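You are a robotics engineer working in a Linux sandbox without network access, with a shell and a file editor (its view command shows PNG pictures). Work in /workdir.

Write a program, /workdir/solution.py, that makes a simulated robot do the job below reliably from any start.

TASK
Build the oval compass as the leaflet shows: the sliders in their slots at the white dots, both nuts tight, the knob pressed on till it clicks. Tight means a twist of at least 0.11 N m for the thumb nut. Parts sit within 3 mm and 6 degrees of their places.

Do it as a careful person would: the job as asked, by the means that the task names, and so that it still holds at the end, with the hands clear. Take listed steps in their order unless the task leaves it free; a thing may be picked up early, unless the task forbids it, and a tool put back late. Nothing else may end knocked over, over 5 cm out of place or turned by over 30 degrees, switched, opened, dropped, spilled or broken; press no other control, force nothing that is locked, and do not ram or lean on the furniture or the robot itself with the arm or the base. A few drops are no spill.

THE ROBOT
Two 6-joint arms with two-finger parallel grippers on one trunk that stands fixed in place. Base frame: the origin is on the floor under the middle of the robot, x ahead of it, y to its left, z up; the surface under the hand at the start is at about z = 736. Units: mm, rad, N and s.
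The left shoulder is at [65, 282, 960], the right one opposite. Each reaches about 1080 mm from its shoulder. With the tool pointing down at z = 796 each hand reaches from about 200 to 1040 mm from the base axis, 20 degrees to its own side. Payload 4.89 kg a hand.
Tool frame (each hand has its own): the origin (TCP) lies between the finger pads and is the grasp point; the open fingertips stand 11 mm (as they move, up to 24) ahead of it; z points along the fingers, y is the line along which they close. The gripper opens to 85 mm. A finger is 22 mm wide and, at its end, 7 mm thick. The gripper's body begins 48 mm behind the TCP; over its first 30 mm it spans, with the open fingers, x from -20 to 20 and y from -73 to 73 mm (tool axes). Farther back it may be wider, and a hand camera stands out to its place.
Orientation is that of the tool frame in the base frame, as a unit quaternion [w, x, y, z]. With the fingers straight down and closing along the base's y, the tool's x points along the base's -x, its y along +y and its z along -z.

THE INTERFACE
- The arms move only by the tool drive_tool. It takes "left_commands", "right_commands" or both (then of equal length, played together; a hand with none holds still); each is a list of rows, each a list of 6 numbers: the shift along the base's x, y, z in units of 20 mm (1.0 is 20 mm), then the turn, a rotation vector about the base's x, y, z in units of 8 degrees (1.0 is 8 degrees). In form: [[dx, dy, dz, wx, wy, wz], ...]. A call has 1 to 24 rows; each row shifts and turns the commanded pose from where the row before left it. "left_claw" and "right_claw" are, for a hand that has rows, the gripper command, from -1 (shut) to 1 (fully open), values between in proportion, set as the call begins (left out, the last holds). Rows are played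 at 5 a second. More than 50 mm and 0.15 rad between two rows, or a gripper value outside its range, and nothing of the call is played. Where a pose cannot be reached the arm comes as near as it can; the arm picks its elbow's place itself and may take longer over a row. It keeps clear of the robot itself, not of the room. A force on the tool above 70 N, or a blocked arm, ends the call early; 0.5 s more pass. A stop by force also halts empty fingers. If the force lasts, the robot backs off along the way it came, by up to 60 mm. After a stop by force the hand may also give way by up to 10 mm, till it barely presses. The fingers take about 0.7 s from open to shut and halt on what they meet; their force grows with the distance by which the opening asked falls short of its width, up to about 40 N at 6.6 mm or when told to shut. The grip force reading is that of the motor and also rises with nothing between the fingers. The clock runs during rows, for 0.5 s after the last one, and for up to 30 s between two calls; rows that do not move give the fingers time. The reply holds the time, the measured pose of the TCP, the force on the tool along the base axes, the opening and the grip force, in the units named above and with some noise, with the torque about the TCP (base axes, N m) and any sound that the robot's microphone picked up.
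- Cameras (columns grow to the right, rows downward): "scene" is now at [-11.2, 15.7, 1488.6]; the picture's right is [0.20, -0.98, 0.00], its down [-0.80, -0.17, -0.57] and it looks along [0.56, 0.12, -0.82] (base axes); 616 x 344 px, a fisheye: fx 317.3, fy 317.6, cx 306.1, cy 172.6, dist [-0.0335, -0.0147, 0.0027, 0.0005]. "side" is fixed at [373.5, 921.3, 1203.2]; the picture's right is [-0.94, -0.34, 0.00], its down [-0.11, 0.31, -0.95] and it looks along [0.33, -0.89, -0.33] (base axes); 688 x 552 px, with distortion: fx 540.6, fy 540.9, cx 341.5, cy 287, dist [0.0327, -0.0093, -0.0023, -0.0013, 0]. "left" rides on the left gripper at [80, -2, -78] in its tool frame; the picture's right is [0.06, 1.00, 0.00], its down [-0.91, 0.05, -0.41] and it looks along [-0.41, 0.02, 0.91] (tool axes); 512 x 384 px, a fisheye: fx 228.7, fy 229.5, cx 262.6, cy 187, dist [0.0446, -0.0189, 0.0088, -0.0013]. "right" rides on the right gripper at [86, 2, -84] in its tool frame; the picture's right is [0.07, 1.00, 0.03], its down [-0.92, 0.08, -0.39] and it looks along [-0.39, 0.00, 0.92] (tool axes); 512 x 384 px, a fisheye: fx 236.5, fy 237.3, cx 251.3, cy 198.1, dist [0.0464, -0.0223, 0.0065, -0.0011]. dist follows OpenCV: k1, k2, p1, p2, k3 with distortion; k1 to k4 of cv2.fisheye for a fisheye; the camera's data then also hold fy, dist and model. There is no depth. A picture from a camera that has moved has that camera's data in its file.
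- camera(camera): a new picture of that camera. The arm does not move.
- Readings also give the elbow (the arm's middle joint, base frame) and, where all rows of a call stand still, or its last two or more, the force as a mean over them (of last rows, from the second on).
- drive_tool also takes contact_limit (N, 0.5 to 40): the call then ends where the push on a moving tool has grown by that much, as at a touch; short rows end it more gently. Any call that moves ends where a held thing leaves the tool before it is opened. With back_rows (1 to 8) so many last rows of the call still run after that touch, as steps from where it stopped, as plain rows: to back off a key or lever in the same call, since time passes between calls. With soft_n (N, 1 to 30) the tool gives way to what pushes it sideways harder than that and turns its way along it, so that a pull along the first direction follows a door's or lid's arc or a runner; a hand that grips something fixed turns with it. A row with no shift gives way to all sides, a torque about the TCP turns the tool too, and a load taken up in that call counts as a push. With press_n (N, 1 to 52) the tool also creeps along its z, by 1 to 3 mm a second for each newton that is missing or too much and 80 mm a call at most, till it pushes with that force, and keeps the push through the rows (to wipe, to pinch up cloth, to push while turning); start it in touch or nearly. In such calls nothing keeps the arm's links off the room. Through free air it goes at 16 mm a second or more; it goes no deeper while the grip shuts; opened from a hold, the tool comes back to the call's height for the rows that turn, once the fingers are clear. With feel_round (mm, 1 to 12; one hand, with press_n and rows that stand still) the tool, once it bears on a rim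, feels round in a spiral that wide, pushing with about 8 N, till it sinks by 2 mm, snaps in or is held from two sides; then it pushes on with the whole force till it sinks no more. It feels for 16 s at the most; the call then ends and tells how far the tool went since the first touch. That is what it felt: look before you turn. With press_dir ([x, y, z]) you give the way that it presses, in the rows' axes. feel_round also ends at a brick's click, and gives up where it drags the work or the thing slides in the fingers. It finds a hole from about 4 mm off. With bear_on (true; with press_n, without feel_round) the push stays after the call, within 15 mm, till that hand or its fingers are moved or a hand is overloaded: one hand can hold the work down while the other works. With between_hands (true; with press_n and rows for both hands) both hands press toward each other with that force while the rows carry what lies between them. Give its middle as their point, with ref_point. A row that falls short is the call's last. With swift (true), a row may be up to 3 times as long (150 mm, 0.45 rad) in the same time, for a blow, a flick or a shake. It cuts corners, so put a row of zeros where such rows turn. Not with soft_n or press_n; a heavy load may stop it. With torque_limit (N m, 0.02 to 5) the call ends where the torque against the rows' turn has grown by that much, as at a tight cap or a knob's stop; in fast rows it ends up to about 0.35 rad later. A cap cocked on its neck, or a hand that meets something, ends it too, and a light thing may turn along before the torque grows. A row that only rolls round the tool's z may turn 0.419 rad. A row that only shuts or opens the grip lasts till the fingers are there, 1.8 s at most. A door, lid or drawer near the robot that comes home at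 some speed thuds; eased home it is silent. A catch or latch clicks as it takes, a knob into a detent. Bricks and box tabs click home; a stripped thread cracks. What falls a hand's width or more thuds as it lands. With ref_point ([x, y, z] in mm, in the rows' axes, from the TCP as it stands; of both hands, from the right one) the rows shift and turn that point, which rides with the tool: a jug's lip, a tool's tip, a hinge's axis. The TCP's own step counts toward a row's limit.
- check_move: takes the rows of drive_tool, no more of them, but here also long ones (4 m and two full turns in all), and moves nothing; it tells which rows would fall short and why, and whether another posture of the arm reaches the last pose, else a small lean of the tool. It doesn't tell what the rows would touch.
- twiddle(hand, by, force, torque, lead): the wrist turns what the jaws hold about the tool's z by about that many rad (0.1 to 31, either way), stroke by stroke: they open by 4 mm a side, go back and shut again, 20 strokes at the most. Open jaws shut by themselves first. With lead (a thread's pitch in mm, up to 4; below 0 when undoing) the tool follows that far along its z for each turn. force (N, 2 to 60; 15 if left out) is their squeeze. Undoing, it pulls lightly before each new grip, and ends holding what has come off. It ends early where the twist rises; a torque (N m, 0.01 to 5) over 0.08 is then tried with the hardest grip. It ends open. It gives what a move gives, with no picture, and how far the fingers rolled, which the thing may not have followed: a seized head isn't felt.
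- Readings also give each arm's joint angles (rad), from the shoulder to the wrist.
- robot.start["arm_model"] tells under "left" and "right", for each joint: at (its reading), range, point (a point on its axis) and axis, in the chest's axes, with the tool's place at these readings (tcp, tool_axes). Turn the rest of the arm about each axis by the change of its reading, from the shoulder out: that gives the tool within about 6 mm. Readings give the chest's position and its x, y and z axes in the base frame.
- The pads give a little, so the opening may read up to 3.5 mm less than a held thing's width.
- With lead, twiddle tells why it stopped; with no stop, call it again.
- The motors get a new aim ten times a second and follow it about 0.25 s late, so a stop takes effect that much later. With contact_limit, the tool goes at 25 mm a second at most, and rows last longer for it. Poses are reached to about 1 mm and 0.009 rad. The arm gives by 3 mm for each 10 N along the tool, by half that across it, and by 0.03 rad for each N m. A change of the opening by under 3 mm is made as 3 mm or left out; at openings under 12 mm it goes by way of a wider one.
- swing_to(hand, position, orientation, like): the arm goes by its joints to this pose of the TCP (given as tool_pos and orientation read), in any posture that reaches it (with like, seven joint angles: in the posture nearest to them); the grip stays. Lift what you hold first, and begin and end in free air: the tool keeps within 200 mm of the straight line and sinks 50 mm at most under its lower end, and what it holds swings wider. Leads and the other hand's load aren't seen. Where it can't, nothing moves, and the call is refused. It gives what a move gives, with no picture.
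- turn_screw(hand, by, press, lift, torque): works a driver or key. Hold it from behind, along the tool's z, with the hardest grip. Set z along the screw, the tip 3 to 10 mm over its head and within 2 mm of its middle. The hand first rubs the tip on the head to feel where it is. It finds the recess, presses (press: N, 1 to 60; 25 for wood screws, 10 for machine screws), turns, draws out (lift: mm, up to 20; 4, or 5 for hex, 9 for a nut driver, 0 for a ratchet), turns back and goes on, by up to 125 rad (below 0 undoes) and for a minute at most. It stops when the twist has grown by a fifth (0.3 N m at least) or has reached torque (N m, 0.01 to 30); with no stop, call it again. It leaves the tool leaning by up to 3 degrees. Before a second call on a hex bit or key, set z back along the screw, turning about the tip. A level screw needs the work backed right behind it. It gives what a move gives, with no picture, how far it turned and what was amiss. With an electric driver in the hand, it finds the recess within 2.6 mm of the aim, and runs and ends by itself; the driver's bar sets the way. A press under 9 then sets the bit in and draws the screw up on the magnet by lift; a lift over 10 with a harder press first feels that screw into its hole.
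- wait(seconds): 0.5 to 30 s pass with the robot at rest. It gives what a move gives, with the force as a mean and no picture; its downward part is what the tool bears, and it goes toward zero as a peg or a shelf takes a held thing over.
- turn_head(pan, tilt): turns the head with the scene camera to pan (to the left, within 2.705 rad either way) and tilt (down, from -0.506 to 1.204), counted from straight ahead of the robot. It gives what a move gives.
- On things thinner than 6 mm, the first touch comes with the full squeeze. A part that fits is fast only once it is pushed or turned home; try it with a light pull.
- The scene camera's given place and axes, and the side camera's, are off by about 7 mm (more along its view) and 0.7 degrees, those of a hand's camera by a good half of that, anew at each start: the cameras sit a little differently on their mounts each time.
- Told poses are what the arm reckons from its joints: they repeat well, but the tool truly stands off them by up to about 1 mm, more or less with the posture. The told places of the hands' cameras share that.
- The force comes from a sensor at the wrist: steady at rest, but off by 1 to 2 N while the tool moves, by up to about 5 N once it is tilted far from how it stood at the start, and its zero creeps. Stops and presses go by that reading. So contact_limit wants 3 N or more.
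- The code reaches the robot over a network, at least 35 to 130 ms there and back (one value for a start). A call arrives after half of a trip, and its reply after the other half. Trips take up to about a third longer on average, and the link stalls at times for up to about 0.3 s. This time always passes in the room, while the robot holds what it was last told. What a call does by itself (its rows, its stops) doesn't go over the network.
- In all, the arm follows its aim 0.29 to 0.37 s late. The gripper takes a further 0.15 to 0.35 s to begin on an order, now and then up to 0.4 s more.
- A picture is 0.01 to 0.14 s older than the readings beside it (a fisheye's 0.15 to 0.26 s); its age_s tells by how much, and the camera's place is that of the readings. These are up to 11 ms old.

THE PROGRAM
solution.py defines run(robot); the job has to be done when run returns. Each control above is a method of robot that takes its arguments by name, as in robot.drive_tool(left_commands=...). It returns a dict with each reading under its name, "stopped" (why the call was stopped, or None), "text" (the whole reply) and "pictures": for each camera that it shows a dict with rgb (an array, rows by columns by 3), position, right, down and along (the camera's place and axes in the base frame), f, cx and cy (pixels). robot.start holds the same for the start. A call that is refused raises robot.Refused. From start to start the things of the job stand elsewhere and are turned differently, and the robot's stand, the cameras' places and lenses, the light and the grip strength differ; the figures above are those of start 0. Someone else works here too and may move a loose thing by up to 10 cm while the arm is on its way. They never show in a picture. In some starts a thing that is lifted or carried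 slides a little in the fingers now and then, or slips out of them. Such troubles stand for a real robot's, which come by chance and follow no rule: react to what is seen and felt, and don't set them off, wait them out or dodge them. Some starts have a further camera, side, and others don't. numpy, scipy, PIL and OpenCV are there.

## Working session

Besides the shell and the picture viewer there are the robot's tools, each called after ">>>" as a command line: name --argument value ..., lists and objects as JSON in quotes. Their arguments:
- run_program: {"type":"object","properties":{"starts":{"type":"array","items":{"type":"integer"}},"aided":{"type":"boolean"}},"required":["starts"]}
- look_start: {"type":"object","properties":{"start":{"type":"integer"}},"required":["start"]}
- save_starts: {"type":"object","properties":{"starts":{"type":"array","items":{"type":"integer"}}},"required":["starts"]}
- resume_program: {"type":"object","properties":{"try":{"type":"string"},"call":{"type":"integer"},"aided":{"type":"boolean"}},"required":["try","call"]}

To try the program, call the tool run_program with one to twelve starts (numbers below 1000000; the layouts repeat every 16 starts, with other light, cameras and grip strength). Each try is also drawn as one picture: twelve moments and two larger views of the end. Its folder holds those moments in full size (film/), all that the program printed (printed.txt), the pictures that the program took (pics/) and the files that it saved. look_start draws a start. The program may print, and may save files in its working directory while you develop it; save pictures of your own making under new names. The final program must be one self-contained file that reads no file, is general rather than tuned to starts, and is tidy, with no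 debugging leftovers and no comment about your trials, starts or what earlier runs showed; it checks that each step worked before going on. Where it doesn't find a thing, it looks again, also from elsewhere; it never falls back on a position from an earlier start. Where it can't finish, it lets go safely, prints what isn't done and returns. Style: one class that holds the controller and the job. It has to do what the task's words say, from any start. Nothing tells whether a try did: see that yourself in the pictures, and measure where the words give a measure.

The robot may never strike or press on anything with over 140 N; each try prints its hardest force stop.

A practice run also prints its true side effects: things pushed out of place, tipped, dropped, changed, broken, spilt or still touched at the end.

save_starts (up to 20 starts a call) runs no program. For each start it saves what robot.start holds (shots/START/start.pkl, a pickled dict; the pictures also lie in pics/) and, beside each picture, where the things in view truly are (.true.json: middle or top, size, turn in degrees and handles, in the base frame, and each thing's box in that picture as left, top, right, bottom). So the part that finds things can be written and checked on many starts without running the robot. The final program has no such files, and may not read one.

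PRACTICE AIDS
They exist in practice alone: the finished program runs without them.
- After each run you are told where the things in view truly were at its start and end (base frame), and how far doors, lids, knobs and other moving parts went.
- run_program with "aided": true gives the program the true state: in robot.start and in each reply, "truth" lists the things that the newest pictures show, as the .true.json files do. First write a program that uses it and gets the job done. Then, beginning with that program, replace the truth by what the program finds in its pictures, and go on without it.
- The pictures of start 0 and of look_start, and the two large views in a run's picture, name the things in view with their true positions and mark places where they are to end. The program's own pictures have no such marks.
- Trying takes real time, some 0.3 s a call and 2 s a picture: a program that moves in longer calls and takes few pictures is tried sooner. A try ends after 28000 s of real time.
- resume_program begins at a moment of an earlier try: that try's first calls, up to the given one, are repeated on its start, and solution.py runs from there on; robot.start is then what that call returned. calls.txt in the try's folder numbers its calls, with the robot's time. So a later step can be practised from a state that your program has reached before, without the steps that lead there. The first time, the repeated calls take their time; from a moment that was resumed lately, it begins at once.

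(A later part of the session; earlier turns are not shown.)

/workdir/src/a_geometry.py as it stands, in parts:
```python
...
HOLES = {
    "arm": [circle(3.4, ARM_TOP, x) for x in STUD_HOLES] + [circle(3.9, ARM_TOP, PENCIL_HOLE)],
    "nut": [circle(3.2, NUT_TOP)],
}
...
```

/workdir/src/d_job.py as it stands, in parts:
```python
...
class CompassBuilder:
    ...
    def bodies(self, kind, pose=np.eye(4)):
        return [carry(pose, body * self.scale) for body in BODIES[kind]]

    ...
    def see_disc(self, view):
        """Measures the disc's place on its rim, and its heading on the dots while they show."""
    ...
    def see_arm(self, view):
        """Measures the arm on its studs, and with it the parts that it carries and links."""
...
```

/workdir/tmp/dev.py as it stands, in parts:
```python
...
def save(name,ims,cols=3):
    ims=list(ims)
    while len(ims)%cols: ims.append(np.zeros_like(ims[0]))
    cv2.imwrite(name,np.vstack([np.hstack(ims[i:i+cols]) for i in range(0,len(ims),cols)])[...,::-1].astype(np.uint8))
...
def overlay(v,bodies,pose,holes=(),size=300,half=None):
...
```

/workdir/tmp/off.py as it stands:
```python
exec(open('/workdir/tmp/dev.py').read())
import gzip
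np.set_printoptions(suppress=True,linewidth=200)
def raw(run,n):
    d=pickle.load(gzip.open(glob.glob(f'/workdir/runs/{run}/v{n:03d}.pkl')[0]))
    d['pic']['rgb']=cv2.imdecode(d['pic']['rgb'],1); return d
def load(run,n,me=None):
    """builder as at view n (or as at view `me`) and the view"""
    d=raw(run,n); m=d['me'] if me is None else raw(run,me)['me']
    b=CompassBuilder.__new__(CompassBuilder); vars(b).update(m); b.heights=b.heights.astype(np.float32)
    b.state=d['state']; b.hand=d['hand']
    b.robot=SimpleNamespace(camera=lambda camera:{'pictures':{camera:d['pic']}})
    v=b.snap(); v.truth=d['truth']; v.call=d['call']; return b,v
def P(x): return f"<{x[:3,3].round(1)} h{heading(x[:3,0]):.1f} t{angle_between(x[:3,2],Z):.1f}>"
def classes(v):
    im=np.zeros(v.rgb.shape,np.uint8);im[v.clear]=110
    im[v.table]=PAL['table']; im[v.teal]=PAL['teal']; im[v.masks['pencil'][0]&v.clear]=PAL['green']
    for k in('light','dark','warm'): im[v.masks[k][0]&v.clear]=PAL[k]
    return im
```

```bash
cd /workdir && tmp/lg 021_start0 191 480 "fit |snap|sight_part|align|probe|see_disc|grasp|choose" 150 | head -75
```

```text
192 345 drive 12 c4 <[726. -37.8 66.3] h156.8 t179.7> F [0.6, 0.5, 0.0] M 0.0 gap 25.9 TOUCH
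197 355 drive 12 c4 <[725.4 -41.1 68.3] h156.9 t179.8> F [0.2, 0.4, 1.8] M -0.01 gap 25.9 TOUCH
197 355 insert (<[725.5 -39.5 60.] h156.9 t180.0>, 8.55) RAISED the nut does not go into its place
197 355 fit_nut (0) RAISED the nut does not go into its place
200 363 drive 13 c4 <[555.6 -25.6 29.8] h149.8 t179.9> F [0.5, 0.8, 1.2] M 0.01 gap 25.9 TOUCH
202 366 put_down () -> None 
202 366 recover () -> None 
206 370 measure (nut, (v54, v55), (sight(0.95 [554. -28. 7.]), sight(0.97 [555. -25. 7.]))) -> True nut <[555.1 -25.2 0.] h-153.9 t0.0> ERR [0.1 -0.2 
208 375 drive 9 c4 <[555.4 -25.1 29.4] h146.2 t179.7> F [-0.3, 0.1, 0.4] M -0.01 gap 37.9 
209 377 drive 2 0 {} <[555.4 -25.1 29.3] h146.2 t179.6> F [0.6, 0.1, 0.6] M 0.03 gap 25.9 
212 382 see_arm (v56) -> True arm <[735.9 37.3 17.6] h82.1 t0.0> ERR [-0.1 -2.7 -0.2] true yaw 82.0 tilt 1(1.97, 0.99)
212 382 see_held (v56) -> None nut <[786.1 -44.9 88.2] h-8.4 t0.3> ERR [0.2 0.1 -0.2] true yaw 129.0 tilt 0
217 392 drive 11 c4 <[726. -38.7 66.5] h157.3 t179.7> F [0.3, 0.9, 1.1] M 0.0 gap 25.9 TOUCH
222 402 drive 12 c4 <[727.1 -40.6 67.9] h157.4 t179.7> F [-0.3, 0.5, 1.4] M -0.01 gap 25.9 TOUCH
226 410 drive 12 c4 <[724.6 -38.9 68.] h157.3 t179.9> F [0.4, 0.5, 0.9] M 0.01 gap 25.9 TOUCH
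231 420 drive 12 c4 <[726.2 -38.5 66.2] h157.3 t179.8> F [0.0, 1.0, 0.9] M 0.04 gap 25.9 TOUCH
236 429 drive 12 c4 <[725. -40.8 68.1] h157.2 t179.8> F [0.5, 0.6, 1.6] M 0.02 gap 25.9 TOUCH
236 429 insert (<[725.4 -39.5 59.7] h157.1 t180.0>, 8.55) RAISED the nut does not go into its place
236 429 fit_nut (0) RAISED the nut does not go into its place
239 437 drive 13 c4 <[555.6 -24.6 29.1] h149.6 t179.6> F [0.4, 0.0, 0.7] M 0.01 gap 25.9 TOUCH
241 441 put_down () -> None 
241 441 recover () -> None 
245 445 measure (nut, (v57, v58), (sight(0.97 [554. -27. 7.]), sight(0.96 [556. -24. 7.]))) -> True nut <[555.6 -24.5 0.] h42.8 t0.0> ERR [0.6 0.5 -0.
247 449 drive 9 c4 <[555.3 -24.5 29.5] h148.1 t179.6> F [-0.2, 0.8, 0.4] M 0.0 gap 37.9 
248 451 drive 2 0 {} <[555.3 -24.5 29.5] h148.1 t179.6> F [-0.2, 0.7, 0.5] M 0.0 gap 25.9 
251 457 see_arm (v59) -> True arm <[736.3 37.1 17.6] h82.4 t0.0> ERR [0.3 -2.9 -0.2] true yaw 82.0 tilt 1(2.45, 1.20)
251 457 see_held (v59) -> None nut <[787. -44.8 87.2] h172.0 t0.2> ERR [1. 0.2 -0.2] true yaw 130.0 tilt 0
254 463 drive 12 c4 <[726.1 -39.2 66.9] h157.4 t179.7> F [0.9, 0.7, 0.7] M 0.0 gap 25.9 TOUCH
259 473 drive 12 c4 <[726.7 -40.1 67.7] h157.5 t179.7> F [0.1, 1.0, 0.6] M 0.03 gap 25.9 TOUCH
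262 479 drive 12 c4 <[725.2 -39. 67.1] h157.3 t179.7> F [1.1, 1.0, 0.8] M 0.02 gap 25.9 TOUCH
267 489 drive 12 c4 <[726. -38.2 65.6] h157.6 t179.7> F [0.7, 0.4, -2.5] M -0.01 gap 25.9 TOUCH
272 499 drive 12 c4 <[725.4 -40.9 66.6] h157.3 t179.9> F [0.4, 0.2, 1.4] M 0.02 gap 25.9 TOUCH
272 499 insert (<[725.8 -39.6 59.9] h157.4 t180.0>, 8.55) RAISED the nut does not go into its place
272 499 fit_nut (0) RAISED the nut does not go into its place
275 507 drive 13 c4 <[555.1 -25. 29.7] h150.1 t179.9> F [0.4, -0.2, 0.1] M 0.01 gap 25.9 TOUCH
277 510 put_down () -> None 
277 510 recover () -> None 
281 514 measure (nut, (v60, v61), (sight(0.94 [554. -27. 7.]), sight(0.96 [555. -25. 7.]))) -> True nut <[555.2 -24.8 0.] h-148.2 t0.0> ERR [0.2 0.2 -
283 519 drive 9 c4 <[555.7 -25.3 29.9] h151.8 t179.9> F [0.8, 0.3, 0.2] M 0.02 gap 37.9 
284 521 drive 2 0 {} <[555.3 -25.4 29.9] h151.8 t179.8> F [0.4, 0.9, -0.3] M 0.01 gap 25.6 
287 526 see_arm (v62) -> True arm <[734.1 32.6 17.6] h83.8 t0.0> ERR [0.1 -2.4 -0.2] true yaw 84.0 tilt 1(3.28, 2.35)
287 526 see_held (v62) -> None nut <[786.9 -45.1 86.6] h-7.8 t0.3> ERR [0.9 -0.1 -0.8] true yaw 128.0 tilt 0
292 536 drive 12 c4 <[726.3 -45.1 68.5] h158.7 t179.8> F [0.8, 0.8, 1.3] M 0.02 gap 25.6 TOUCH
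295 542 drive 12 c4 <[727.4 -45.1 68.6] h158.9 t179.8> F [0.5, 0.1, 1.2] M 0.01 gap 25.6 TOUCH
299 550 drive 12 c4 <[724.9 -44.5 68.6] h159.0 t179.8> F [0.3, 0.7, 1.3] M 0.0 gap 25.6 TOUCH
303 558 drive 12 c4 <[726.8 -43.2 67.1] h158.9 t179.7> F [0.8, 0.7, 1.0] M 0.01 gap 25.6 TOUCH
308 567 drive 12 c4 <[726.2 -46.3 68.6] h158.8 t179.6> F [0.4, 0.8, 1.0] M 0.01 gap 25.6 TOUCH
308 567 insert (<[726.1 -44.6 60.3] h158.8 t180.0>, 8.55) RAISED the nut does not go into its place
308 567 fit_nut (0) RAISED the nut does not go into its place
311 575 drive 12 c4 <[554.7 -25.1 29.9] h149.7 t179.7> F [0.7, 0.5, 0.6] M 0.0 gap 25.6 TOUCH
313 578 put_down () -> None 
313 578 recover () -> None 
317 582 measure (nut, (v63, v64), (sight(0.97 [553. -27. 7.]), sight(0.97 [554. -25. 7.]))) -> True nut <[554.4 -24.7 0.] h46.5 t0.0> ERR [0.4 0.3 -0.
319 587 drive 9 c4 <[553.4 -25.3 29.6] h151.8 t180.0> F [0.7, 0.5, 0.5] M 0.02 gap 37.9 
320 589 drive 2 0 {} <[553.4 -25.2 29.6] h151.8 t180.0> F [0.6, 0.4, 0.3] M 0.03 gap 25.6 
323 594 see_arm (v65) -> True arm <[734.1 32.5 17.6] h83.8 t0.0> ERR [0.1 -2.5 -0.2] true yaw 84.0 tilt 1(3.35, 2.43)
323 594 see_held (v65) -> None nut <[787.4 -47.1 87.8] h173.8 t0.4> ERR [0.4 -0. -0.6] true yaw 128.0 tilt 0
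327 603 drive 12 c4 <[725.7 -44.4 68.5] h158.9 t179.8> F [0.4, 0.3, 1.3] M 0.0 gap 25.6 TOUCH
332 612 drive 11 c4 <[726.7 -44.6 68.5] h158.6 t179.8> F [0.4, 0.1, 0.8] M 0.01 gap 25.6 TOUCH
337 622 drive 12 c4 <[723.9 -43.9 68.2] h158.9 t180.0> F [-0.1, 0.8, 0.8] M -0.01 gap 25.6 TOUCH
342 632 drive 12 c4 <[725.7 -42.8 65.9] h159.0 t180.0> F [0.3, 0.5, -0.7] M -0.02 gap 25.6 TOUCH
347 641 drive 12 c4 <[724.9 -44.9 68.] h158.8 t179.7> F [0.3, 0.4, 0.5] M -0.02 gap 25.6 TOUCH
347 641 insert (<[725.2 -44.3 60.] h158.8 t180.0>, 8.55) RAISED the nut does not go into its place
347 641 fit_nut (0) RAISED the nut does not go into its place
350 649 drive 13 c4 <[555. -24.8 29.7] h150.1 t179.7> F [0.9, 0.0, 1.1] M -0.01 gap 25.6 TOUCH
352 653 put_down () -> None 
352 653 recover () -> None 
356 657 measure (nut, (v66, v67), (sight(0.94 [554. -28. 7.]), sight(0.79 [555. -24. 7.]))) -> True nut <[555.4 -25.2 0.] h-157.3 t0.0> ERR [0.4 -0.2 
358 662 drive 9 c4 <[554.8 -24.4 29.1] h142.6 t179.7> F [0.4, 0.4, -0.1] M 0.0 gap 37.9 
359 663 drive 2 0 {} <[554.8 -24.5 29.2] h142.6 t179.7> F [0.5, 0.2, 0.2] M -0.01 gap 26.4 
362 669 see_arm (v68) -> True arm <[734.1 32. 17.6] h83.8 t0.0> ERR [0.1 -3. -0.2] true yaw 84.0 tilt 1(3.53, 2.53)
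362 669 see_held (v68) -> None nut <[787.8 -47.7 87.8] h-6.1 t0.2> ERR [0.9 0.4 -0.6] true yaw 136.0 tilt 0
367 679 drive 12 c4 <[725. -44.6 67.1] h158.8 t179.6> F [0.4, 0.7, 1.4] M 0.02 gap 26.4 TOUCH
372 688 drive 12 c4 <[725.9 -45.9 68.] h158.8 t179.8> F [-0.2, -0.1, 0.7] M -0.01 gap 26.4 TOUCH
375 694 drive 12 c4 <[724.3 -43.9 66.6] h158.8 t179.7> F [0.4, 0.6, 1.0] M 0.0 gap 26.4 TOUCH
```

```bash
cd /workdir && python - <<'EOF'
exec(open('tmp/off.py').read())
ims=[]
for n in (47,53):
    b,v=load('021_start0',n)
    b.see_disc(v); b.see_arm(v)
    print([(t['name'],t['centre'],t['yaw'],t['size']) for t in v.truth if t['name'] in('drawing arm','stud slider','slotted disc')])
    ims.append(overlay(v,b.bodies('arm'),b.arm.pose,[h*b.scale for h in HOLES['arm']],size=800))
save('tmp/a.png',ims,2)
EOF
```

```text
[('slotted disc', [705.0, 0.0, 744.0], 31.0, [166.0, 166.0, 17.0]), ('stud slider', [728.0, -38.0, 759.0], 121.0, [30.0, 17.0, 30.0]), ('stud slider', [733.0, 16.0, 759.0], -149.0, [30.0, 17.0, 30.0]), ('drawing arm', [736.0, 39.0, 762.0], 85.0, [180.0, 23.0, 18.0])]
[('slotted disc', [705.0, 0.0, 744.0], 31.0, [166.0, 166.0, 17.0]), ('stud slider', [726.0, -37.0, 759.0], 121.0, [30.0, 17.0, 30.0]), ('stud slider', [733.0, 16.0, 759.0], -149.0, [30.0, 17.0, 30.0]), ('drawing arm', [736.0, 40.0, 762.0], 82.0, [180.0, 23.0, 18.0])]
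```

View /workdir/tmp/a.png

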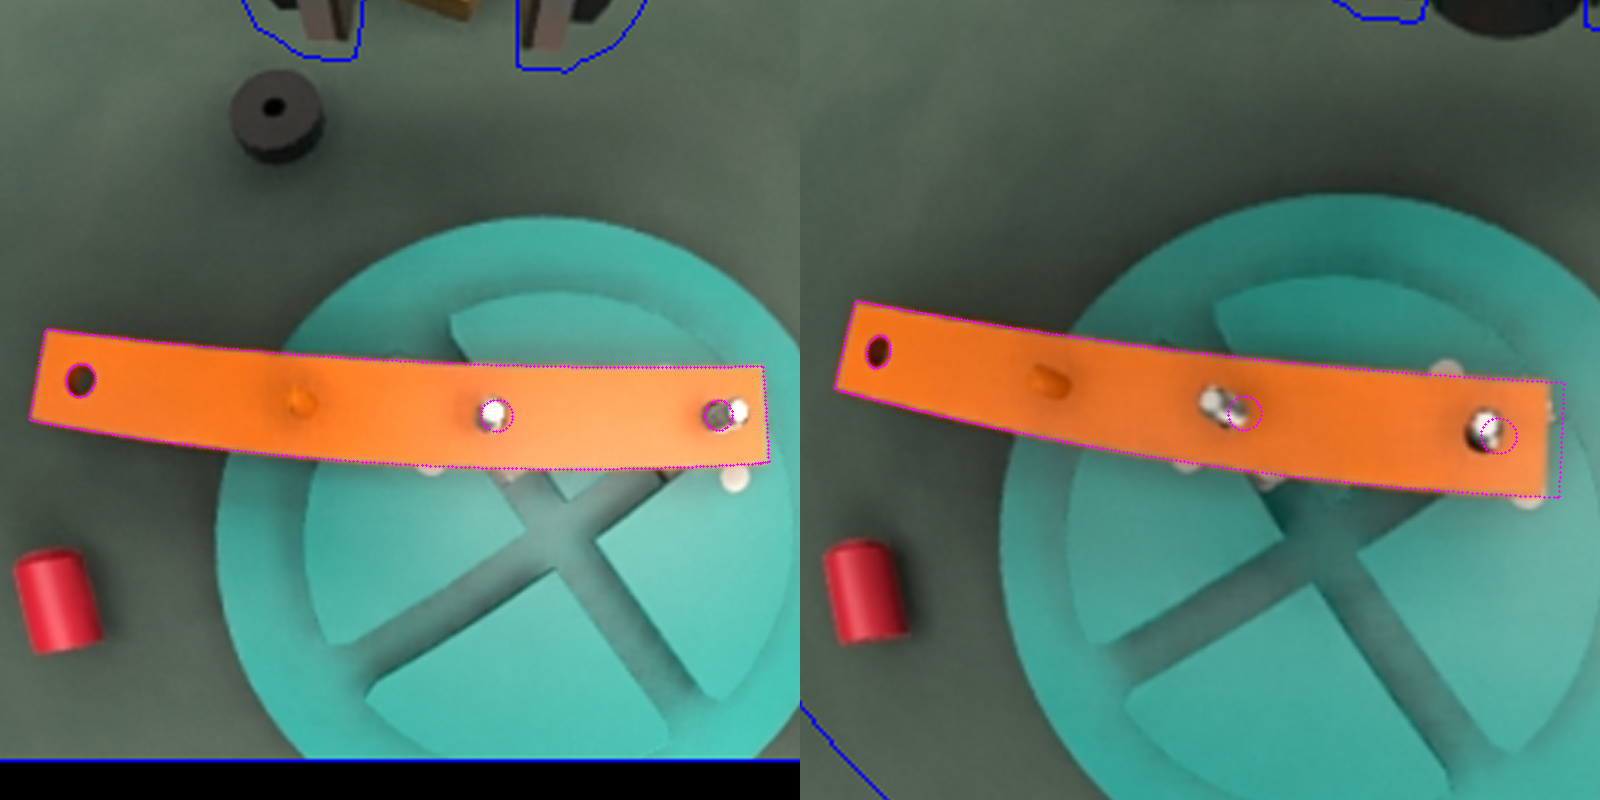

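```bash
cd /workdir && echo S2; tmp/lg 021_start2 36 62; grep -n "left the" -r runs/021_start[247]/calls.txt | cut -c1-400; echo S4; tmp/lg 021_start4 36 62;  grep -n "left the f" runs/021_start[47]/log.txt | cut -c1-100; sed -n 50,56p runs/021_start2/calls.txt | cut -c1-300
```

```text
S2
 36 46 see_disc (v16) -> True disc <[951. 165. 0.] h-95.2 t0.0> ERR [-0. 0. 0.2] true yaw -95.0 tilt 0
 36 46 calibrate (left) -> None [2.19 -0.63 -2.2] [-0.16 0.69 0.22] table 746.81 k 1.0513 dots 4
 36 46 survey () -> None 
 38 53 see_disc (v17) -> True disc <[951. 164.9 0.] h-95.3 t0.0> ERR [0. -0.1 0.2] true yaw -95.0 tilt 0
 38 53 choose_grip (disc, None) -> (left, grip(lean 0 cost 0.0 direct False at [-0. -33.1 7.5])) 
 43 64 drive 9 c4 <[918.2 167.8 31.4] h85.1 t179.9> F [0.6, -0.3, 0.3] M 0.03 gap 59.2 
 43 64 probe (<[918. 167.9 31.5] h84.7 t180.0>, 3.00) -> 0.23 
 44 66 drive 2 0 {} <[918.1 167.5 31.8] h85.1 t179.8> F [-0.1, 0.6, 3.3] M -0.13 gap 53.0 
 44 66 grasp (disc, grip(lean 0 cost 0.0 direct False at [0.4 -33.1 7.8])) -> None 
 46 70 drive 24 None {} <[894.7 145.8 86.7] h93.0 t179.8> F [0.6, 0.1, -0.5] M 0.02 gap 0.0 the held thing left the tool; the comman 
 46 70 put_down () RAISED the disc left the fingers
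 46 70 lay_out_disc () RAISED the disc left the fingers
 48 73 recover () -> None 
 50 76 see_disc (v18) -> False disc <[927.8 148. 0.] h-87.0 t0.2> ERR [-36.2 -14. 19.2] true yaw -95.0 tilt 14
 52 77 see_disc (v19) -> False disc <[927.8 148. 0.] h-87.0 t0.2> ERR [-40.2 -12. 19.2] true yaw -95.0 tilt 14
S4
 36 47 see_disc (v16) -> True disc <[928.9 182.7 -0.] h-69.5 t0.0> ERR [-0.1 -0.3 0.3] true yaw -69.0 tilt 0
 36 47 calibrate (left) -> None [-4.48 3.16 5.41] [0.51 0.61 0.72] table 738.89 k 0.9275 dots 4
 36 47 survey () -> None 
 38 54 see_disc (v17) -> True disc <[928.9 182.6 -0.] h-69.3 t0.0> ERR [-0.1 -0.4 0.3] true yaw -69.0 tilt 0
 38 54 choose_grip (disc, None) -> (left, grip(lean 0 cost 0.0 direct False at [-29.2 0. 6.7])) 
 43 64 drive 9 c4 <[918.7 209.8 32.4] h-159.7 t179.7> F [0.0, 0.6, 0.8] M 0.02 gap 52.8 TOUCH
 43 64 probe (<[918.6 209.9 30.7] h-159.3 t180.0>, 3.00) -> 1.74 
 44 67 drive 2 0 {} <[918.4 209.2 33.2] h-159.7 t179.7> F [-1.3, -1.1, 3.4] M 0.0 gap 46.8 
 44 67 grasp (disc, grip(lean 0 cost 0.0 direct False at [-29.2 -0.4 9.2])) -> None 
 46 72 drive 20 None {} <[736.8 -49. 72.4] h123.1 t179.7> F [0.6, -0.2, -0.1] M -0.01 gap 36.4 the held thing left the tool; the comma 
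 46 72 put_down () RAISED the disc left the fingers
 46 72 lay_out_disc () RAISED the disc left the fingers
 48 76 recover () -> None 
runs/021_start4/log.txt:40: 46    72   put_down () RAISED the disc left the fingers
runs/021_start4/log.txt:41: 46    72  lay_out_disc () RAISED the disc left the fingers
runs/021_start4/log.txt:157:147   264   put_down () RAISED the arm left the fingers
runs/021_start4/log.txt:158:147   264  fit_arm () RAISED the arm left the fingers
runs/021_start7/log.txt:230:210   377  fit_arm () RAISED the arm left the fingers
50 75.8 s camera
51 77.1 s drive_tool
52 77.2 s camera
53 80.3 s drive_tool
54 80.3 s camera
55 82.5 s drive_tool
56 82.7 s camera
```

```bash
cd /workdir && grep -h see_held runs/021_start[1-7]/log.txt | sed -E 's/ +/ /g; s/see_held|-> None//g' | awk '{print}' | cut -c1-120
```

```text
 97 163  (v38)  slider <[550.2 1.5 61.8] h-90.3 t0.5> ERR [ 0.1 0.6 -0.1] true yaw 90.0 tilt 1
122 211  (v44)  slider <[603.2 -66.4 64. ] h179.7 t0.2> ERR [ 0.2 -0.5 0.2] true yaw 180.0 tilt 0
144 254  (v48)  arm <[ 500.4 -114.2 75.5] h-127.4 t0.3> ERR [ 0.4 -0.2 -0.2] true yaw -127.0 tilt 0
196 351  (v59)  nut <[601.4 -72.1 84.5] h141.5 t0.2> ERR [-0.6 -0.1 0.2] true yaw -58.0 tilt 0
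263 461  (v76)  nut <[602. -71.5 84.7] h-39.0 t0.1> ERR [-0. 0.5 0.5] true yaw 140.0 tilt 0
300 530  (v79)  nut <[602.7 -73.2 84. ] h-39.3 t0.4> ERR [-0.3 -0.3 -0.2] true yaw 147.0 tilt 1
337 598  (v82)  nut <[602.2 -73.2 84.6] h-38.9 t0.2> ERR [ 0.2 -0.1 0.4] true yaw 155.0 tilt 0
377 672  (v85)  nut <[602.7 -72.1 83.6] h-38.9 t0.1> ERR [-0.3 -0. 0.3] true yaw 163.0 tilt 0
416 744  (v88)  nut <[602.4 -73. 83.3] h-38.6 t0.1> ERR [-0.6 0. 0.1] true yaw 173.0 tilt 0
 97 153  (v38)  slider <[742.1 46.8 60.3] h-119.8 t0.3> ERR [ 0.1 -0.2 0.6] true yaw -120.0 tilt 0
127 207  (v43)  slider <[768.1 -46.9 59.8] h150.2 t0.2> ERR [0.2 0.1 0.1] true yaw 150.0 tilt 0
150 256  (v47)  arm <[813.2 33.1 72.6] h23.5 t0.2> ERR [-0.7 0.1 -0.3] true yaw 24.0 tilt 0
168 294  (v51)  nut <[711.3 -95.9 76.9] h-66.5 t0.2> ERR [0.3 0.1 0.2] true yaw 12.0 tilt 1
249 461  (v55)  nut <[759.1 -69.7 79.2] h-60.8 t0.2> ERR [0.1 0.3 0.5] true yaw -119.0 tilt 0
340 666  (v62)  knob <[794.5 -49.1 69. ] h120.4 t0.6> ERR [ 0.5 -0.2 0.1] true yaw -99.0 tilt 1
369 725  (v67)  pencil <[814.4 -36.9 43.7] h-58.7 t0.4> ERR [ 0.2 0.2 -0.2] true yaw -161.0 tilt 0
 95 164  (v33)  slider <[760.1 -91.9 60.5] h133.9 t0.3> ERR [0.1 0. 0.3] true yaw -40.0 tilt 0
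125 218  (v38)  slider <[774.1 1.7 60.1] h-133.7 t0.3> ERR [ 0.2 -0.3 -0.1] true yaw -134.0 tilt 0
159 288  (v44)  arm <[723.1 -88.8 73.2] h-80.9 t0.6> ERR [ 0.1 -0.8 1. ] true yaw -81.0 tilt 1
177 320  (v48)  nut <[776.2 -9.9 81.3] h-171.3 t0.0> ERR [-0.8 0.1 0.7] true yaw -23.0 tilt 0
213 386  (v51)  nut <[777.2 -8.9 81.6] h8.9 t0.5> ERR [0.2 0. 1. ] true yaw -53.0 tilt 1
 97 155  (v38)  slider <[751.5 136.7 61.6] h-179.4 t0.4> ERR [-0.4 -0.2 0.6] true yaw -179.0 tilt 1
119 197  (v42)  slider <[685.4 194.3 61.4] h-89.7 t0.3> ERR [-0.6 0.3 0.4] true yaw -89.0 tilt 0
155 277  (v48)  arm <[740.4 99.5 74.1] h143.1 t0.2> ERR [-0.5 0.5 0.2] true yaw 143.0 tilt 0
180 328  (v53)  nut <[759.4 175.8 85.3] h-128.6 t0.1> ERR [ 0.4 0.8 -0.1] true yaw 111.0 tilt 0
218 400  (v56)  nut <[757.8 174.8 84.6] h-128.4 t0.3> ERR [-0.3 -0.2 0.2] true yaw -103.0 tilt 0
254 470  (v59)  nut <[758.7 174.1 84.5] h51.8 t0.3> ERR [-0.3 0.2 0.1] true yaw 104.0 tilt 0
509 951  (v94)  nut <[781.3 166. 87. ] h173.8 t7.7> ERR [0.6 0.4 0.8] true yaw 157.0 tilt 8
605 1167  (v101)  knob <[795.3 205.5 74.5] h173.7 t0.2> ERR [ 0.3 0.5 -0. ] true yaw -95.0 tilt 0
707 1340  (v138)  pencil <[769.3 225.7 52.7] h176.7 t17.1> ERR [ 0. 0. -0.7] true yaw -104.0 tilt 17
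128 212  (v48)  slider <[ 498.3 -322.1 59.3] h59.3 t0.3> ERR [-0.7 0. 0.2] true yaw -121.0 tilt 0
148 250  (v52)  slider <[ 591. -300.5 59.3] h149.4 t0.1> ERR [-0. 0.5 0.2] true yaw 150.0 tilt 0
184 320  (v58)  arm <[ 601.2 -239.5 71.2] h23.2 t0.1> ERR [-0.8 -0.5 1. ] true yaw 23.0 tilt 1
211 371  (v63)  nut <[ 530.6 -349.7 79.6] h111.3 t0.3> ERR [-1.3 0.3 0.8] true yaw 89.0 tilt 0
253 446  (v68)  nut <[ 529.7 -349. 81.3] h111.6 t0.2> ERR [-0.4 0. 0.5] true yaw 104.0 tilt 1
292 520  (v71)  nut <[ 529.7 -349.5 80.7] h111.1 t0.4> ERR [-0.2 -0.5 -0.1] true yaw 114.0 tilt 0
355 659  (v75)  nut <[ 579.3 -330.8 79.2] h110.7 t0.3> ERR [-0.6 0.2 0.4] true yaw 92.0 tilt 1
438 840  (v81)  knob <[ 621.8 -314.5 70.1] h112.4 t0.4> ERR [-0.2 -0.5 0.6] true yaw -88.0 tilt 1
467 898  (v86)  pencil <[ 643.8 -305.8 39.6] h-67.4 t0.4> ERR [-0.4 0. -0. ] true yaw 174.0 tilt 0
109 190  (v40)  slider <[641.6 202.6 59.9] h-89.8 t0.3> ERR [ 0.6 -0.3 -1.5] true yaw 79.0 tilt 1
173 302  (v49)  slider <[570.7 110.5 60.4] h-7.9 t0.2> ERR [ 0.7 -0.5 -2. ] true yaw 3.0 tilt 1
222 397  (v57)  arm <[671.8 132.2 71.8] h-127.3 t0.3> ERR [-0.2 0.2 0.4] true yaw -127.0 tilt 2
```

View /workdir/runs/021_start2/film.png

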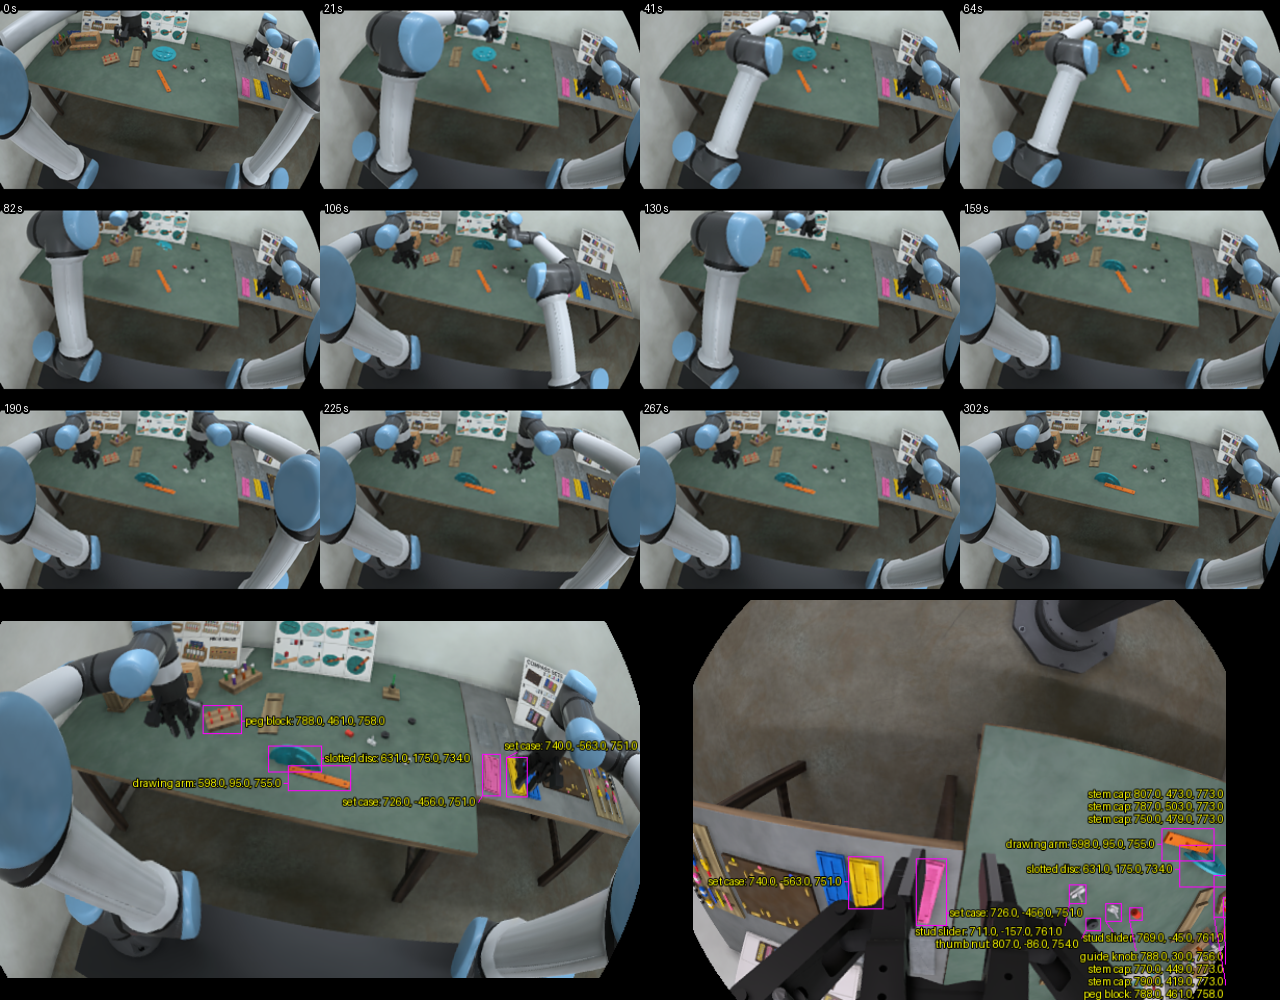

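```bash
cd /workdir && python - <<'EOF'
exec(open('tmp/off.py').read())
for n in (16,17,18,19,20,21,24,28,30,40,60,80):
    d=raw('021_start2',n); print(n,d['call'],d['hand'],d['state']['left_tool_pos'],d['state']['left_finger_gap'],[(t['centre'],t['yaw'],t['tilt']) for t in d['truth'] if t['name'] in('slotted disc','leaflet')])
EOF
```

```text
16 36 left [955.9, 75.5, 854.8] 29.9 [([951.0, 165.0, 755.0], -95.0, 0), ([1176.0, 171.0, 872.0], -97.0, 0)]
17 38 left [988.3, 169.2, 857.5] 29.9 [([951.0, 165.0, 755.0], -95.0, 0), ([1176.0, 171.0, 872.0], -97.0, 0)]
18 50 left [970.7, 150.7, 842.8] 29.9 [([964.0, 162.0, 736.0], -95.0, 14), ([1176.0, 171.0, 872.0], -97.0, 0)]
19 52 left [965.4, 151.9, 879.7] 29.9 [([968.0, 160.0, 736.0], -95.0, 14), ([1176.0, 171.0, 872.0], -97.0, 0)]
20 54 left [629.8, 270.9, 976.0] 4.1 [([980.0, 156.0, 736.0], -95.0, 14)]
21 56 left [820.0, 255.5, 977.0] 4.1 [([988.0, 152.0, 736.0], -95.0, 14)]
24 63 right [479.7, 400.2, 996.2] 29.9 [([1028.0, 134.0, 736.0], -94.0, 14)]
28 71 right [479.8, 400.0, 996.2] 29.9 [([980.0, 132.0, 734.0], -95.0, 89), ([1212.0, 173.0, 872.0], -93.0, 0)]
30 78 left [1065.4, 160.1, 873.6] 29.9 [([916.0, 139.0, 734.0], -95.0, 89), ([1212.0, 173.0, 872.0], -93.0, 0)]
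40 99 right [479.8, 400.0, 996.8] 29.9 [([789.0, 153.0, 734.0], -97.0, 88), ([1212.0, 173.0, 872.0], -93.0, 0)]
60 147 right [479.5, 399.7, 996.9] 30.3 [([631.0, 175.0, 734.0], -98.0, 87)]
80 195 right [480.2, 399.7, 996.4] 30.3 [([631.0, 175.0, 734.0], -98.0, 87)]
```

```bash
cd /workdir && X="fit |snap|sight_part|align|probe|grasp"; echo S4; tmp/lg 021_start4 49 52 "$X"; tmp/lg 021_start4 138 153 "$X"; echo S7; tmp/lg 021_start7 103 165 "$X|see_disc";  tmp/lg 021_start7 203 216 "$X"
```

```text
S4
142 251 measure (arm, (v40, v41), (sight(0.79 [735. 337. 8.]), sight(0.80 [734. 343. 8.]))) -> True arm <[737.6 336.2 6.3] h-74.0 t8.2> ERR [-1.1 -0.7 0.1] true yaw -74.0
142 251 choose_grip (arm, <[719.6 -82.3 15.3] h-81.1 t0.0>) -> (left, grip(lean 0 cost 4.0 direct False at [18.6 0. 1.2])) 
144 258 drive 11 c4 <[742.6 316.5 28.9] h105.8 t175.4> F [0.2, 0.7, 1.0] M 0.02 gap 33.2 
145 260 drive 2 0 {} <[742.6 316.4 29.] h105.8 t174.9> F [-0.4, 0.3, 1.0] M 0.01 gap 20.4 
147 264 drive 17 None {} <[714.1 250.7 68.9] h128.5 t176.3> F [-0.4, 0.6, -0.4] M 0.02 gap 0.0 the held thing left the tool; the comman 
147 264 put_down () RAISED the arm left the fingers
147 264 fit_arm () RAISED the arm left the fingers
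149 267 recover () -> None 
153 272 measure (arm, (v42, v43), (sight(0.90 [715. 309. 8.]), sight(0.88 [715. 308. 8.]))) -> True arm <[717.5 308.9 -0.] h-50.1 t0.0> ERR [-0.5 -0.1 0.8] true yaw -50.0
153 272 choose_grip (arm, <[719.6 -82.3 15.3] h-81.1 t0.0>) -> (left, grip(lean 0 cost 4.1 direct True at [18.6 0. 1.4])) 
S7
104 180 drive 11 c4 <[839.3 -321.6 36.1] h105.3 t179.7> F [-0.1, 0.3, 0.5] M 0.0 gap 18.3 
105 182 drive 2 0 {} <[839.3 -321.5 36.1] h105.3 t179.7> F [-0.2, 0.2, 0.2] M 0.01 gap 5.5 
109 190 see_held (v40) -> None slider <[641.6 202.6 59.9] h-89.8 t0.3> ERR [0.6 -0.3 -1.5] true yaw 79.0 tilt 1
114 200 drive 12 c4 <[655.5 199.5 44.2] h-90.0 t179.8> F [-0.5, 0.0, 1.0] M 0.01 gap 5.5 TOUCH
114 200 insert (<[655.4 199.5 44.4] h-89.7 t180.0>, 8.26) -> None 
116 203 drive 2 0 {} <[655.5 199.5 44.1] h-90.0 t179.8> F [-0.5, 0.1, 0.8] M 0.01 gap 5.5 
117 206 drive 12 c4 <[654.9 166.9 44.] h-90.0 t179.8> F [-0.2, 1.1, 0.0] M 0.03 gap 5.5 
121 212 see_slider (v41, slider) -> True slider <[653.8 166.3 8.3] h87.5 t0.0> ERR [-1.2 -0.7 -1.2] true yaw 78.0 tilt 0(14.25, inf)
123 218 drive 11 c4 <[653.6 166.8 44.5] h177.4 t180.0> F [-0.8, 0.1, 0.2] M -0.01 gap 15.9 
124 219 drive 2 0 {} <[653.6 166.8 44.5] h177.4 t180.0> F [-1.0, -0.1, -0.2] M -0.01 gap 5.5 
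125 222 drive 9 c4 <[652.7 153.2 44.5] h177.4 t180.0> F [-0.6, 1.3, -0.2] M 0.02 gap 5.5 
127 225 nudge (slider, <[653.3 152.1 8.3] h87.5 t0.0>, <[0. 0. 12.] h0.0 t0.0>, 6, 90) -> None 
129 227 see_slider (v42, slider) -> True slider <[653.3 151.9 8.3] h84.6 t0.0> ERR [-0.7 -1.1 -1.2] true yaw 78.0 tilt 0(10.88, inf)
131 232 drive 11 c4 <[653.1 152.3 45.3] h174.7 t179.8> F [-0.9, 0.5, 0.6] M 0.01 gap 15.9 
132 234 drive 2 0 {} <[653.1 152.3 45.3] h174.7 t179.8> F [-0.6, 0.7, 0.4] M 0.01 gap 5.5 
133 236 drive 7 c4 <[651.9 141.2 45.4] h174.8 t179.8> F [-1.1, 0.9, 0.0] M 0.03 gap 5.5 
135 239 nudge (slider, <[652.4 141. 8.3] h84.7 t0.0>, <[0. 0. 12.] h0.0 t0.0>, 6, 90) -> None 
137 241 see_slider (v43, slider) -> True slider <[652.5 140.7 8.3] h82.7 t0.0> ERR [0.5 -0.3 -1.2] true yaw 79.0 tilt 0(5.85, inf)
139 246 drive 11 c4 <[652.2 141.3 45.3] h173.0 t179.8> F [-0.4, 0.6, -0.1] M 0.01 gap 15.9 
140 248 drive 2 0 {} <[652.2 141.3 45.3] h173.0 t179.8> F [-0.6, 0.5, -0.2] M 0.01 gap 5.5 
141 249 drive 4 c4 <[651.8 135.3 45.4] h173.0 t179.8> F [-0.4, 0.7, 0.6] M 0.02 gap 5.5 
143 252 nudge (slider, <[651.7 134.9 8.3] h82.9 t0.0>, <[0. 0. 12.] h0.0 t0.0>, 6, 90) -> None 
143 252 fit_slider (0) RAISED the slider does not stay at its dots
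145 256 recover () -> None 
147 258 see_slider (v44, slider) -> True slider <[652.3 134.8 8.3] h81.6 t0.0> ERR [0.3 -0.2 -1.2] true yaw 79.0 tilt 0(1.64, inf)
149 263 drive 11 c4 <[652.3 134.4 45.3] h171.6 t179.7> F [-0.4, 0.6, -0.1] M 0.01 gap 15.9 
150 265 drive 2 0 {} <[652.1 134.6 45.9] h171.6 t179.7> F [0.0, 0.0, 0.1] M 0.01 gap 5.5 
151 266 drive 2 c4 <[651.8 132.5 45.8] h172.1 t179.7> F [-0.3, 0.3, 0.6] M -0.01 gap 5.5 
153 269 nudge (slider, <[651.9 133.2 8.3] h82.1 t0.0>, <[0. 0. 12.] h0.0 t0.0>, 6, 90) -> None 
155 271 see_slider (v45, slider) -> True slider <[651.7 132.4 8.3] h81.8 t0.0> ERR [-0.3 -0.6 -1.2] true yaw 80.0 tilt 0(1.03, inf)
157 277 drive 11 c4 <[652.3 132.2 44.6] h171.6 t179.5> F [-0.7, 0.1, -0.2] M 0.01 gap 15.9 
158 278 drive 2 0 {} <[652.3 132.2 44.7] h171.6 t179.5> F [-0.7, 0.2, 0.1] M 0.0 gap 5.5 
159 279 drive 2 c4 <[652.6 133.1 44.7] h172.1 t179.5> F [-0.6, 0.6, 0.4] M 0.01 gap 5.5 
161 282 nudge (slider, <[651.7 133.4 8.3] h82.1 t0.0>, <[0. 0. 12.] h0.0 t0.0>, 6, 90) -> None 
163 284 see_slider (v46, slider) -> True slider <[651.8 133.1 8.3] h82.0 t0.0> ERR [-0.2 0.1 -1.2] true yaw 80.0 tilt 0(0.14, inf)
163 284 fit_slider (0) -> None 
205 364 measure (arm, (v53, v54), (sight(0.85 [656. -20. 9.]), sight(0.86 [655. -22. 9.]))) -> True arm <[655.4 -23.9 0.] h-150.0 t0.0> ERR [-0.6 0.1 -1.4] true yaw -150.
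205 364 choose_grip (arm, <[624.6 76.7 17.] h-127.2 t0.0>) -> (right, grip(lean 0 cost 1.9 direct True at [5.2 0. 1.3])) 
207 371 drive 11 c4 <[650.9 -26.8 25.1] h-150.1 t179.8> F [-0.2, 0.2, 0.6] M -0.01 gap 34.8 
208 372 drive 2 0 {} <[651. -26.9 25.1] h-150.1 t179.5> F [-0.4, 0.2, 0.2] M -0.01 gap 22.3 
210 377 drive 13 None {} <[696.9 165.1 97.] h-127.1 t179.9> F [-0.6, 0.2, -0.6] M -0.02 gap 0.0 the held thing left the tool; the comm 
210 377 fit_arm () RAISED the arm left the fingers
212 380 recover () -> None 
216 385 measure (arm, (v55, v56), (sight(0.87 [701. 97. 9.]), sight(0.78 [696. 104. 9.]))) -> True arm <[697. 101.6 16.8] h-135.2 t1.7> ERR [-0.2 -0.2 -0.5] true yaw -135
216 385 choose_grip (arm, <[624.6 76.7 17.] h-127.2 t0.0>) -> (right, grip(lean 0 cost 5.0 direct True at [-41.3 0. 1.3])) 
```

```bash
cd /workdir && grep -h "calibrate" runs/021_start*/log.txt | sed -E 's/ +/ /g' | cut -c1-130; tmp/lg 021_start7 100 165 | grep see_disc;  X="fit |snap|sight_part|align|probe|grasp|see_disc"; tmp/lg 021_start7 226 610 "$X" 150 | head -50
```

```text
 36 49 calibrate (left) -> None [-2.59 -3.62 2.31] [-1.17 1.01 0.02] table 734.99 k 1.0670 dots 4
 64 101 calibrate (left) -> None [-1.3 -1.38 2.72] [ 0.01 0.47 -0.35] table 735.11 k 1.0674 dots 4
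 85 135 calibrate (right) -> None [-3.73 3.01 6.12] [ 0.54 0.64 -0.16] table 734.74 k 1.0685 dots 4
 36 50 calibrate (left) -> None [ 3.12 -2.95 -4.41] [-0.11 -0.11 0.63] table 736.32 k 1.0336 dots 4
 68 110 calibrate (left) -> None [ 3.19 -2.77 -4.57] [-0.12 -0.16 0.55] table 736.51 k 1.0344 dots 4
 87 144 calibrate (right) -> None [ 1.01 -0.14 0.46] [-0.09 0.16 0.21] table 736.43 k 1.0333 dots 4
 36 46 calibrate (left) -> None [ 2.19 -0.63 -2.2 ] [-0.16 0.69 0.22] table 746.81 k 1.0513 dots 4
 36 48 calibrate (left) -> None [3.13 1.79 0.42] [-0.39 0.48 -0.37] table 746.63 k 0.9643 dots 4
 67 102 calibrate (left) -> None [3.93 1.18 0.38] [-0.73 0.1 -0.45] table 746.94 k 0.9626 dots 4
 87 134 calibrate (right) -> None [ 1.27 -1.04 1.22] [0.46 0.8 0.01] table 747.56 k 0.9627 dots 4
 36 47 calibrate (left) -> None [-4.48 3.16 5.41] [0.51 0.61 0.72] table 738.89 k 0.9275 dots 4
 67 105 calibrate (right) -> None [ 0.65 2.47 -0.03] [-0.4 0.65 0.51] table 738.58 k 0.9290 dots 4
 36 49 calibrate (left) -> None [-1.51 2.57 -2.36] [-0.53 -0.14 -0.57] table 739.53 k 0.9804 dots 4
 67 103 calibrate (left) -> None [-2.15 3.28 -2.38] [-0.15 0.23 -0.69] table 739.73 k 0.9815 dots 4
 87 136 calibrate (right) -> None [-3.37 2.1 2.18] [-0.2 0.42 0.83] table 740.02 k 0.9796 dots 4
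 36 47 calibrate (left) -> None [-0.27 -0.41 -8.66] [-0.11 0.74 -0.89] table 744.96 k 1.0862 dots 3
 77 124 calibrate (left) RAISED a free move ended early: stopped in row 7 (left hand): the force on the tool passed its limit at 8
 98 153 calibrate (left) -> None [ 0.09 -0.51 -8.61] [-0.07 0.54 -0.96] table 745.14 k 1.0702 dots 4
118 190 calibrate (right) -> None [4.79 1.4 3.61] [-0.71 -0.1 -0.45] table 746.71 k 1.0694 dots 4
 37 49 calibrate (right) -> None [ 4.71 -0.68 5.94] [ 0.19 -0.35 0.27] table 738.83 k 1.0272 dots 4
 77 128 calibrate (right) -> None [ 3.67 -2.33 5.47] [-0.68 0.14 0.71] table 738.86 k 1.0310 dots 4
 96 161 calibrate (left) -> None [-1.56 0.36 2.5 ] [ 0.34 1.19 -0.5 ] table 739.62 k 1.0329 dots 4
109 190 see_disc (v40) -> True disc <[655.7 126.1 -0.] h-179.7 t0.0> ERR [0.7 0.1 -0.9] true yaw 180.0 tilt 0
121 212 see_disc (v41) -> True disc <[651.4 110.8 0.] h177.5 t0.0> ERR [0.4 -0.2 -0.9] true yaw 178.0 tilt 0
129 227 see_disc (v42) -> True disc <[648.5 99.9 0.] h174.7 t0.0> ERR [0.5 -0.1 -0.9] true yaw 175.0 tilt 0
137 241 see_disc (v43) -> True disc <[646.6 93.9 0.] h172.9 t0.0> ERR [-0.4 -0.1 -0.9] true yaw 173.0 tilt 0
147 258 see_disc (v44) -> True disc <[646.2 92.2 0.] h172.1 t0.0> ERR [0.2 -0.8 -0.9] true yaw 172.0 tilt 0
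155 271 see_disc (v45) -> True disc <[646.1 92.5 0.] h172.1 t0.0> ERR [0.1 -0.5 -0.9] true yaw 172.0 tilt 0
163 284 see_disc (v46) -> True disc <[646.1 92.4 0.] h172.1 t0.0> ERR [0.1 -0.6 -0.9] true yaw 172.0 tilt 0
226 405 drive 20 c4 <[649.6 110. 64.1] h-127.2 t179.7> F [-0.6, -0.2, 0.1] M -0.01 gap 22.3 TOUCH
231 414 drive 20 c4 <[650.2 111.5 64.1] h-127.1 t179.6> F [-0.7, -0.1, 1.1] M -0.01 gap 22.3 TOUCH
236 425 drive 20 c4 <[648.4 109.1 43.5] h-127.0 t179.5> F [-0.7, -0.1, 0.1] M -0.01 gap 22.3 TOUCH
236 425 insert (<[649.6 110.1 42.5] h-127.2 t180.0>, 20.66) -> None 
240 432 see_arm (v58) -> True arm <[623.8 76.5 17.] h-127.4 t0.0> ERR [0.8 0.5 -0.3] true yaw -127.0 tilt 1(0.41, 0.56)
240 432 true_up () -> v58 
240 432 fit_arm () -> None 
269 468 survey () -> None 
274 479 measure (nut, (v73, v74), (sight(0.89 [1008. -150. 7.]), sight(0.84 [1008. -149. 7.]))) -> True nut <[1005. -148.7 -0.] h-172.0 t0.0> ERR [-0.
274 479 choose_grip (nut, <[669.3 136. 29.4] h-127.4 t0.0>) -> (right, grip(lean 22 cost 13.3 direct False at [-1.5 0. 5.6])) 
276 484 drive 9 c4 <[996.8 -149.6 28.] h-171.9 t157.9> F [0.0, -1.3, 0.7] M 0.08 gap 38.0 
277 486 drive 2 0 {} <[996.8 -149.6 28.3] h-171.7 t157.9> F [-0.5, -1.8, 0.8] M 0.08 gap 25.2 
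280 494 drive 12 c4 <[622.6 -53.6 28.6] h-149.8 t158.1> F [-1.1, -1.0, 0.7] M 0.04 gap 25.2 TOUCH
282 497 put_down () -> None 
311 530 survey () -> None 
328 553 survey () -> None 
357 591 survey () -> None 
383 627 survey () -> None 
383 627 fit_nut (0) RAISED the nut is not to be found
385 632 recover () -> None 
402 653 survey () -> None 
431 689 survey () -> None 
440 704 measure (nut, (v147, v148), (sight(0.74 [888. -315. 7.]), sight(0.73 [888. -314. 7.]))) -> True nut <[895.4 -313.7 12.8] h-132.6 t90.0> ERR [5
440 704 choose_grip (nut, <[667.3 137.5 29.4] h-127.4 t0.0>) -> (right, grip(lean 60 cost 22.2 direct False at [-2.1 0. 10.5])) 
442 710 drive 9 c4 <[872.9 -316.8 35.9] h-172.2 t150.0> F [-0.6, -1.9, -0.1] M 0.14 gap 37.1 
443 711 drive 2 0 {} <[872.9 -316.7 37.] h-172.1 t150.0> F [-1.9, -1.7, 2.9] M 0.18 gap 0.0 
443 711 fit_nut (0) RAISED the jaws did not close on the nut
445 715 recover () -> None 
474 750 survey () -> None 
500 787 survey () -> None 
525 819 survey () -> None 
542 843 survey () -> None 
550 853 fit_nut (0) RAISED the nut is not to be found
552 856 recover () -> None 
569 878 survey () -> None 
594 913 survey () -> None 
596 922 drive 31 30 {} <[771.7 1059.8 189.7] h-131.1 t136.6> F [-1.6, -0.3, 0.5] M -0.06 gap 30.4 the force on the tool passed its limit a 
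596 922 fit_nut (0) RAISED a free move ended early: the force on the tool passed its limit at 226 N (the readings are from after the stop); the comman
598 925 recover () -> None 
599 927 drive 5 30 {} <[770.5 1066.3 217.1] h-126.8 t135.2> F [-2.5, -5.6, 1.1] M 0.15 gap 29.6 the force on the tool passed its limit a 
599 927 fit_nut (0) RAISED a free move ended early: the force on the tool passed its limit at 98 N (the readings are from after the stop); the command
601 931 recover () -> None 
602 932 drive 5 30 {} <[773.2 1067.7 242.] h-124.6 t134.0> F [-0.8, -0.3, 0.3] M -0.04 gap 29.6 the force on the tool passed its limit a 
602 932 fit_nut (0) RAISED a free move ended early: the force on the tool passed its limit at 121 N (the readings are from after the stop); the comman
604 934 recover () -> None 
605 936 drive 5 30 {} <[773.5 1069.5 266.4] h-123.6 t133.5> F [-2.1, -5.0, -1.3] M 0.03 gap 30.4 the force on the tool passed its limit a 
605 936 fit_nut (0) RAISED a free move ended early: the force on the tool passed its limit at 85 N (the readings are from after the stop); the command
607 939 recover () -> None 
```

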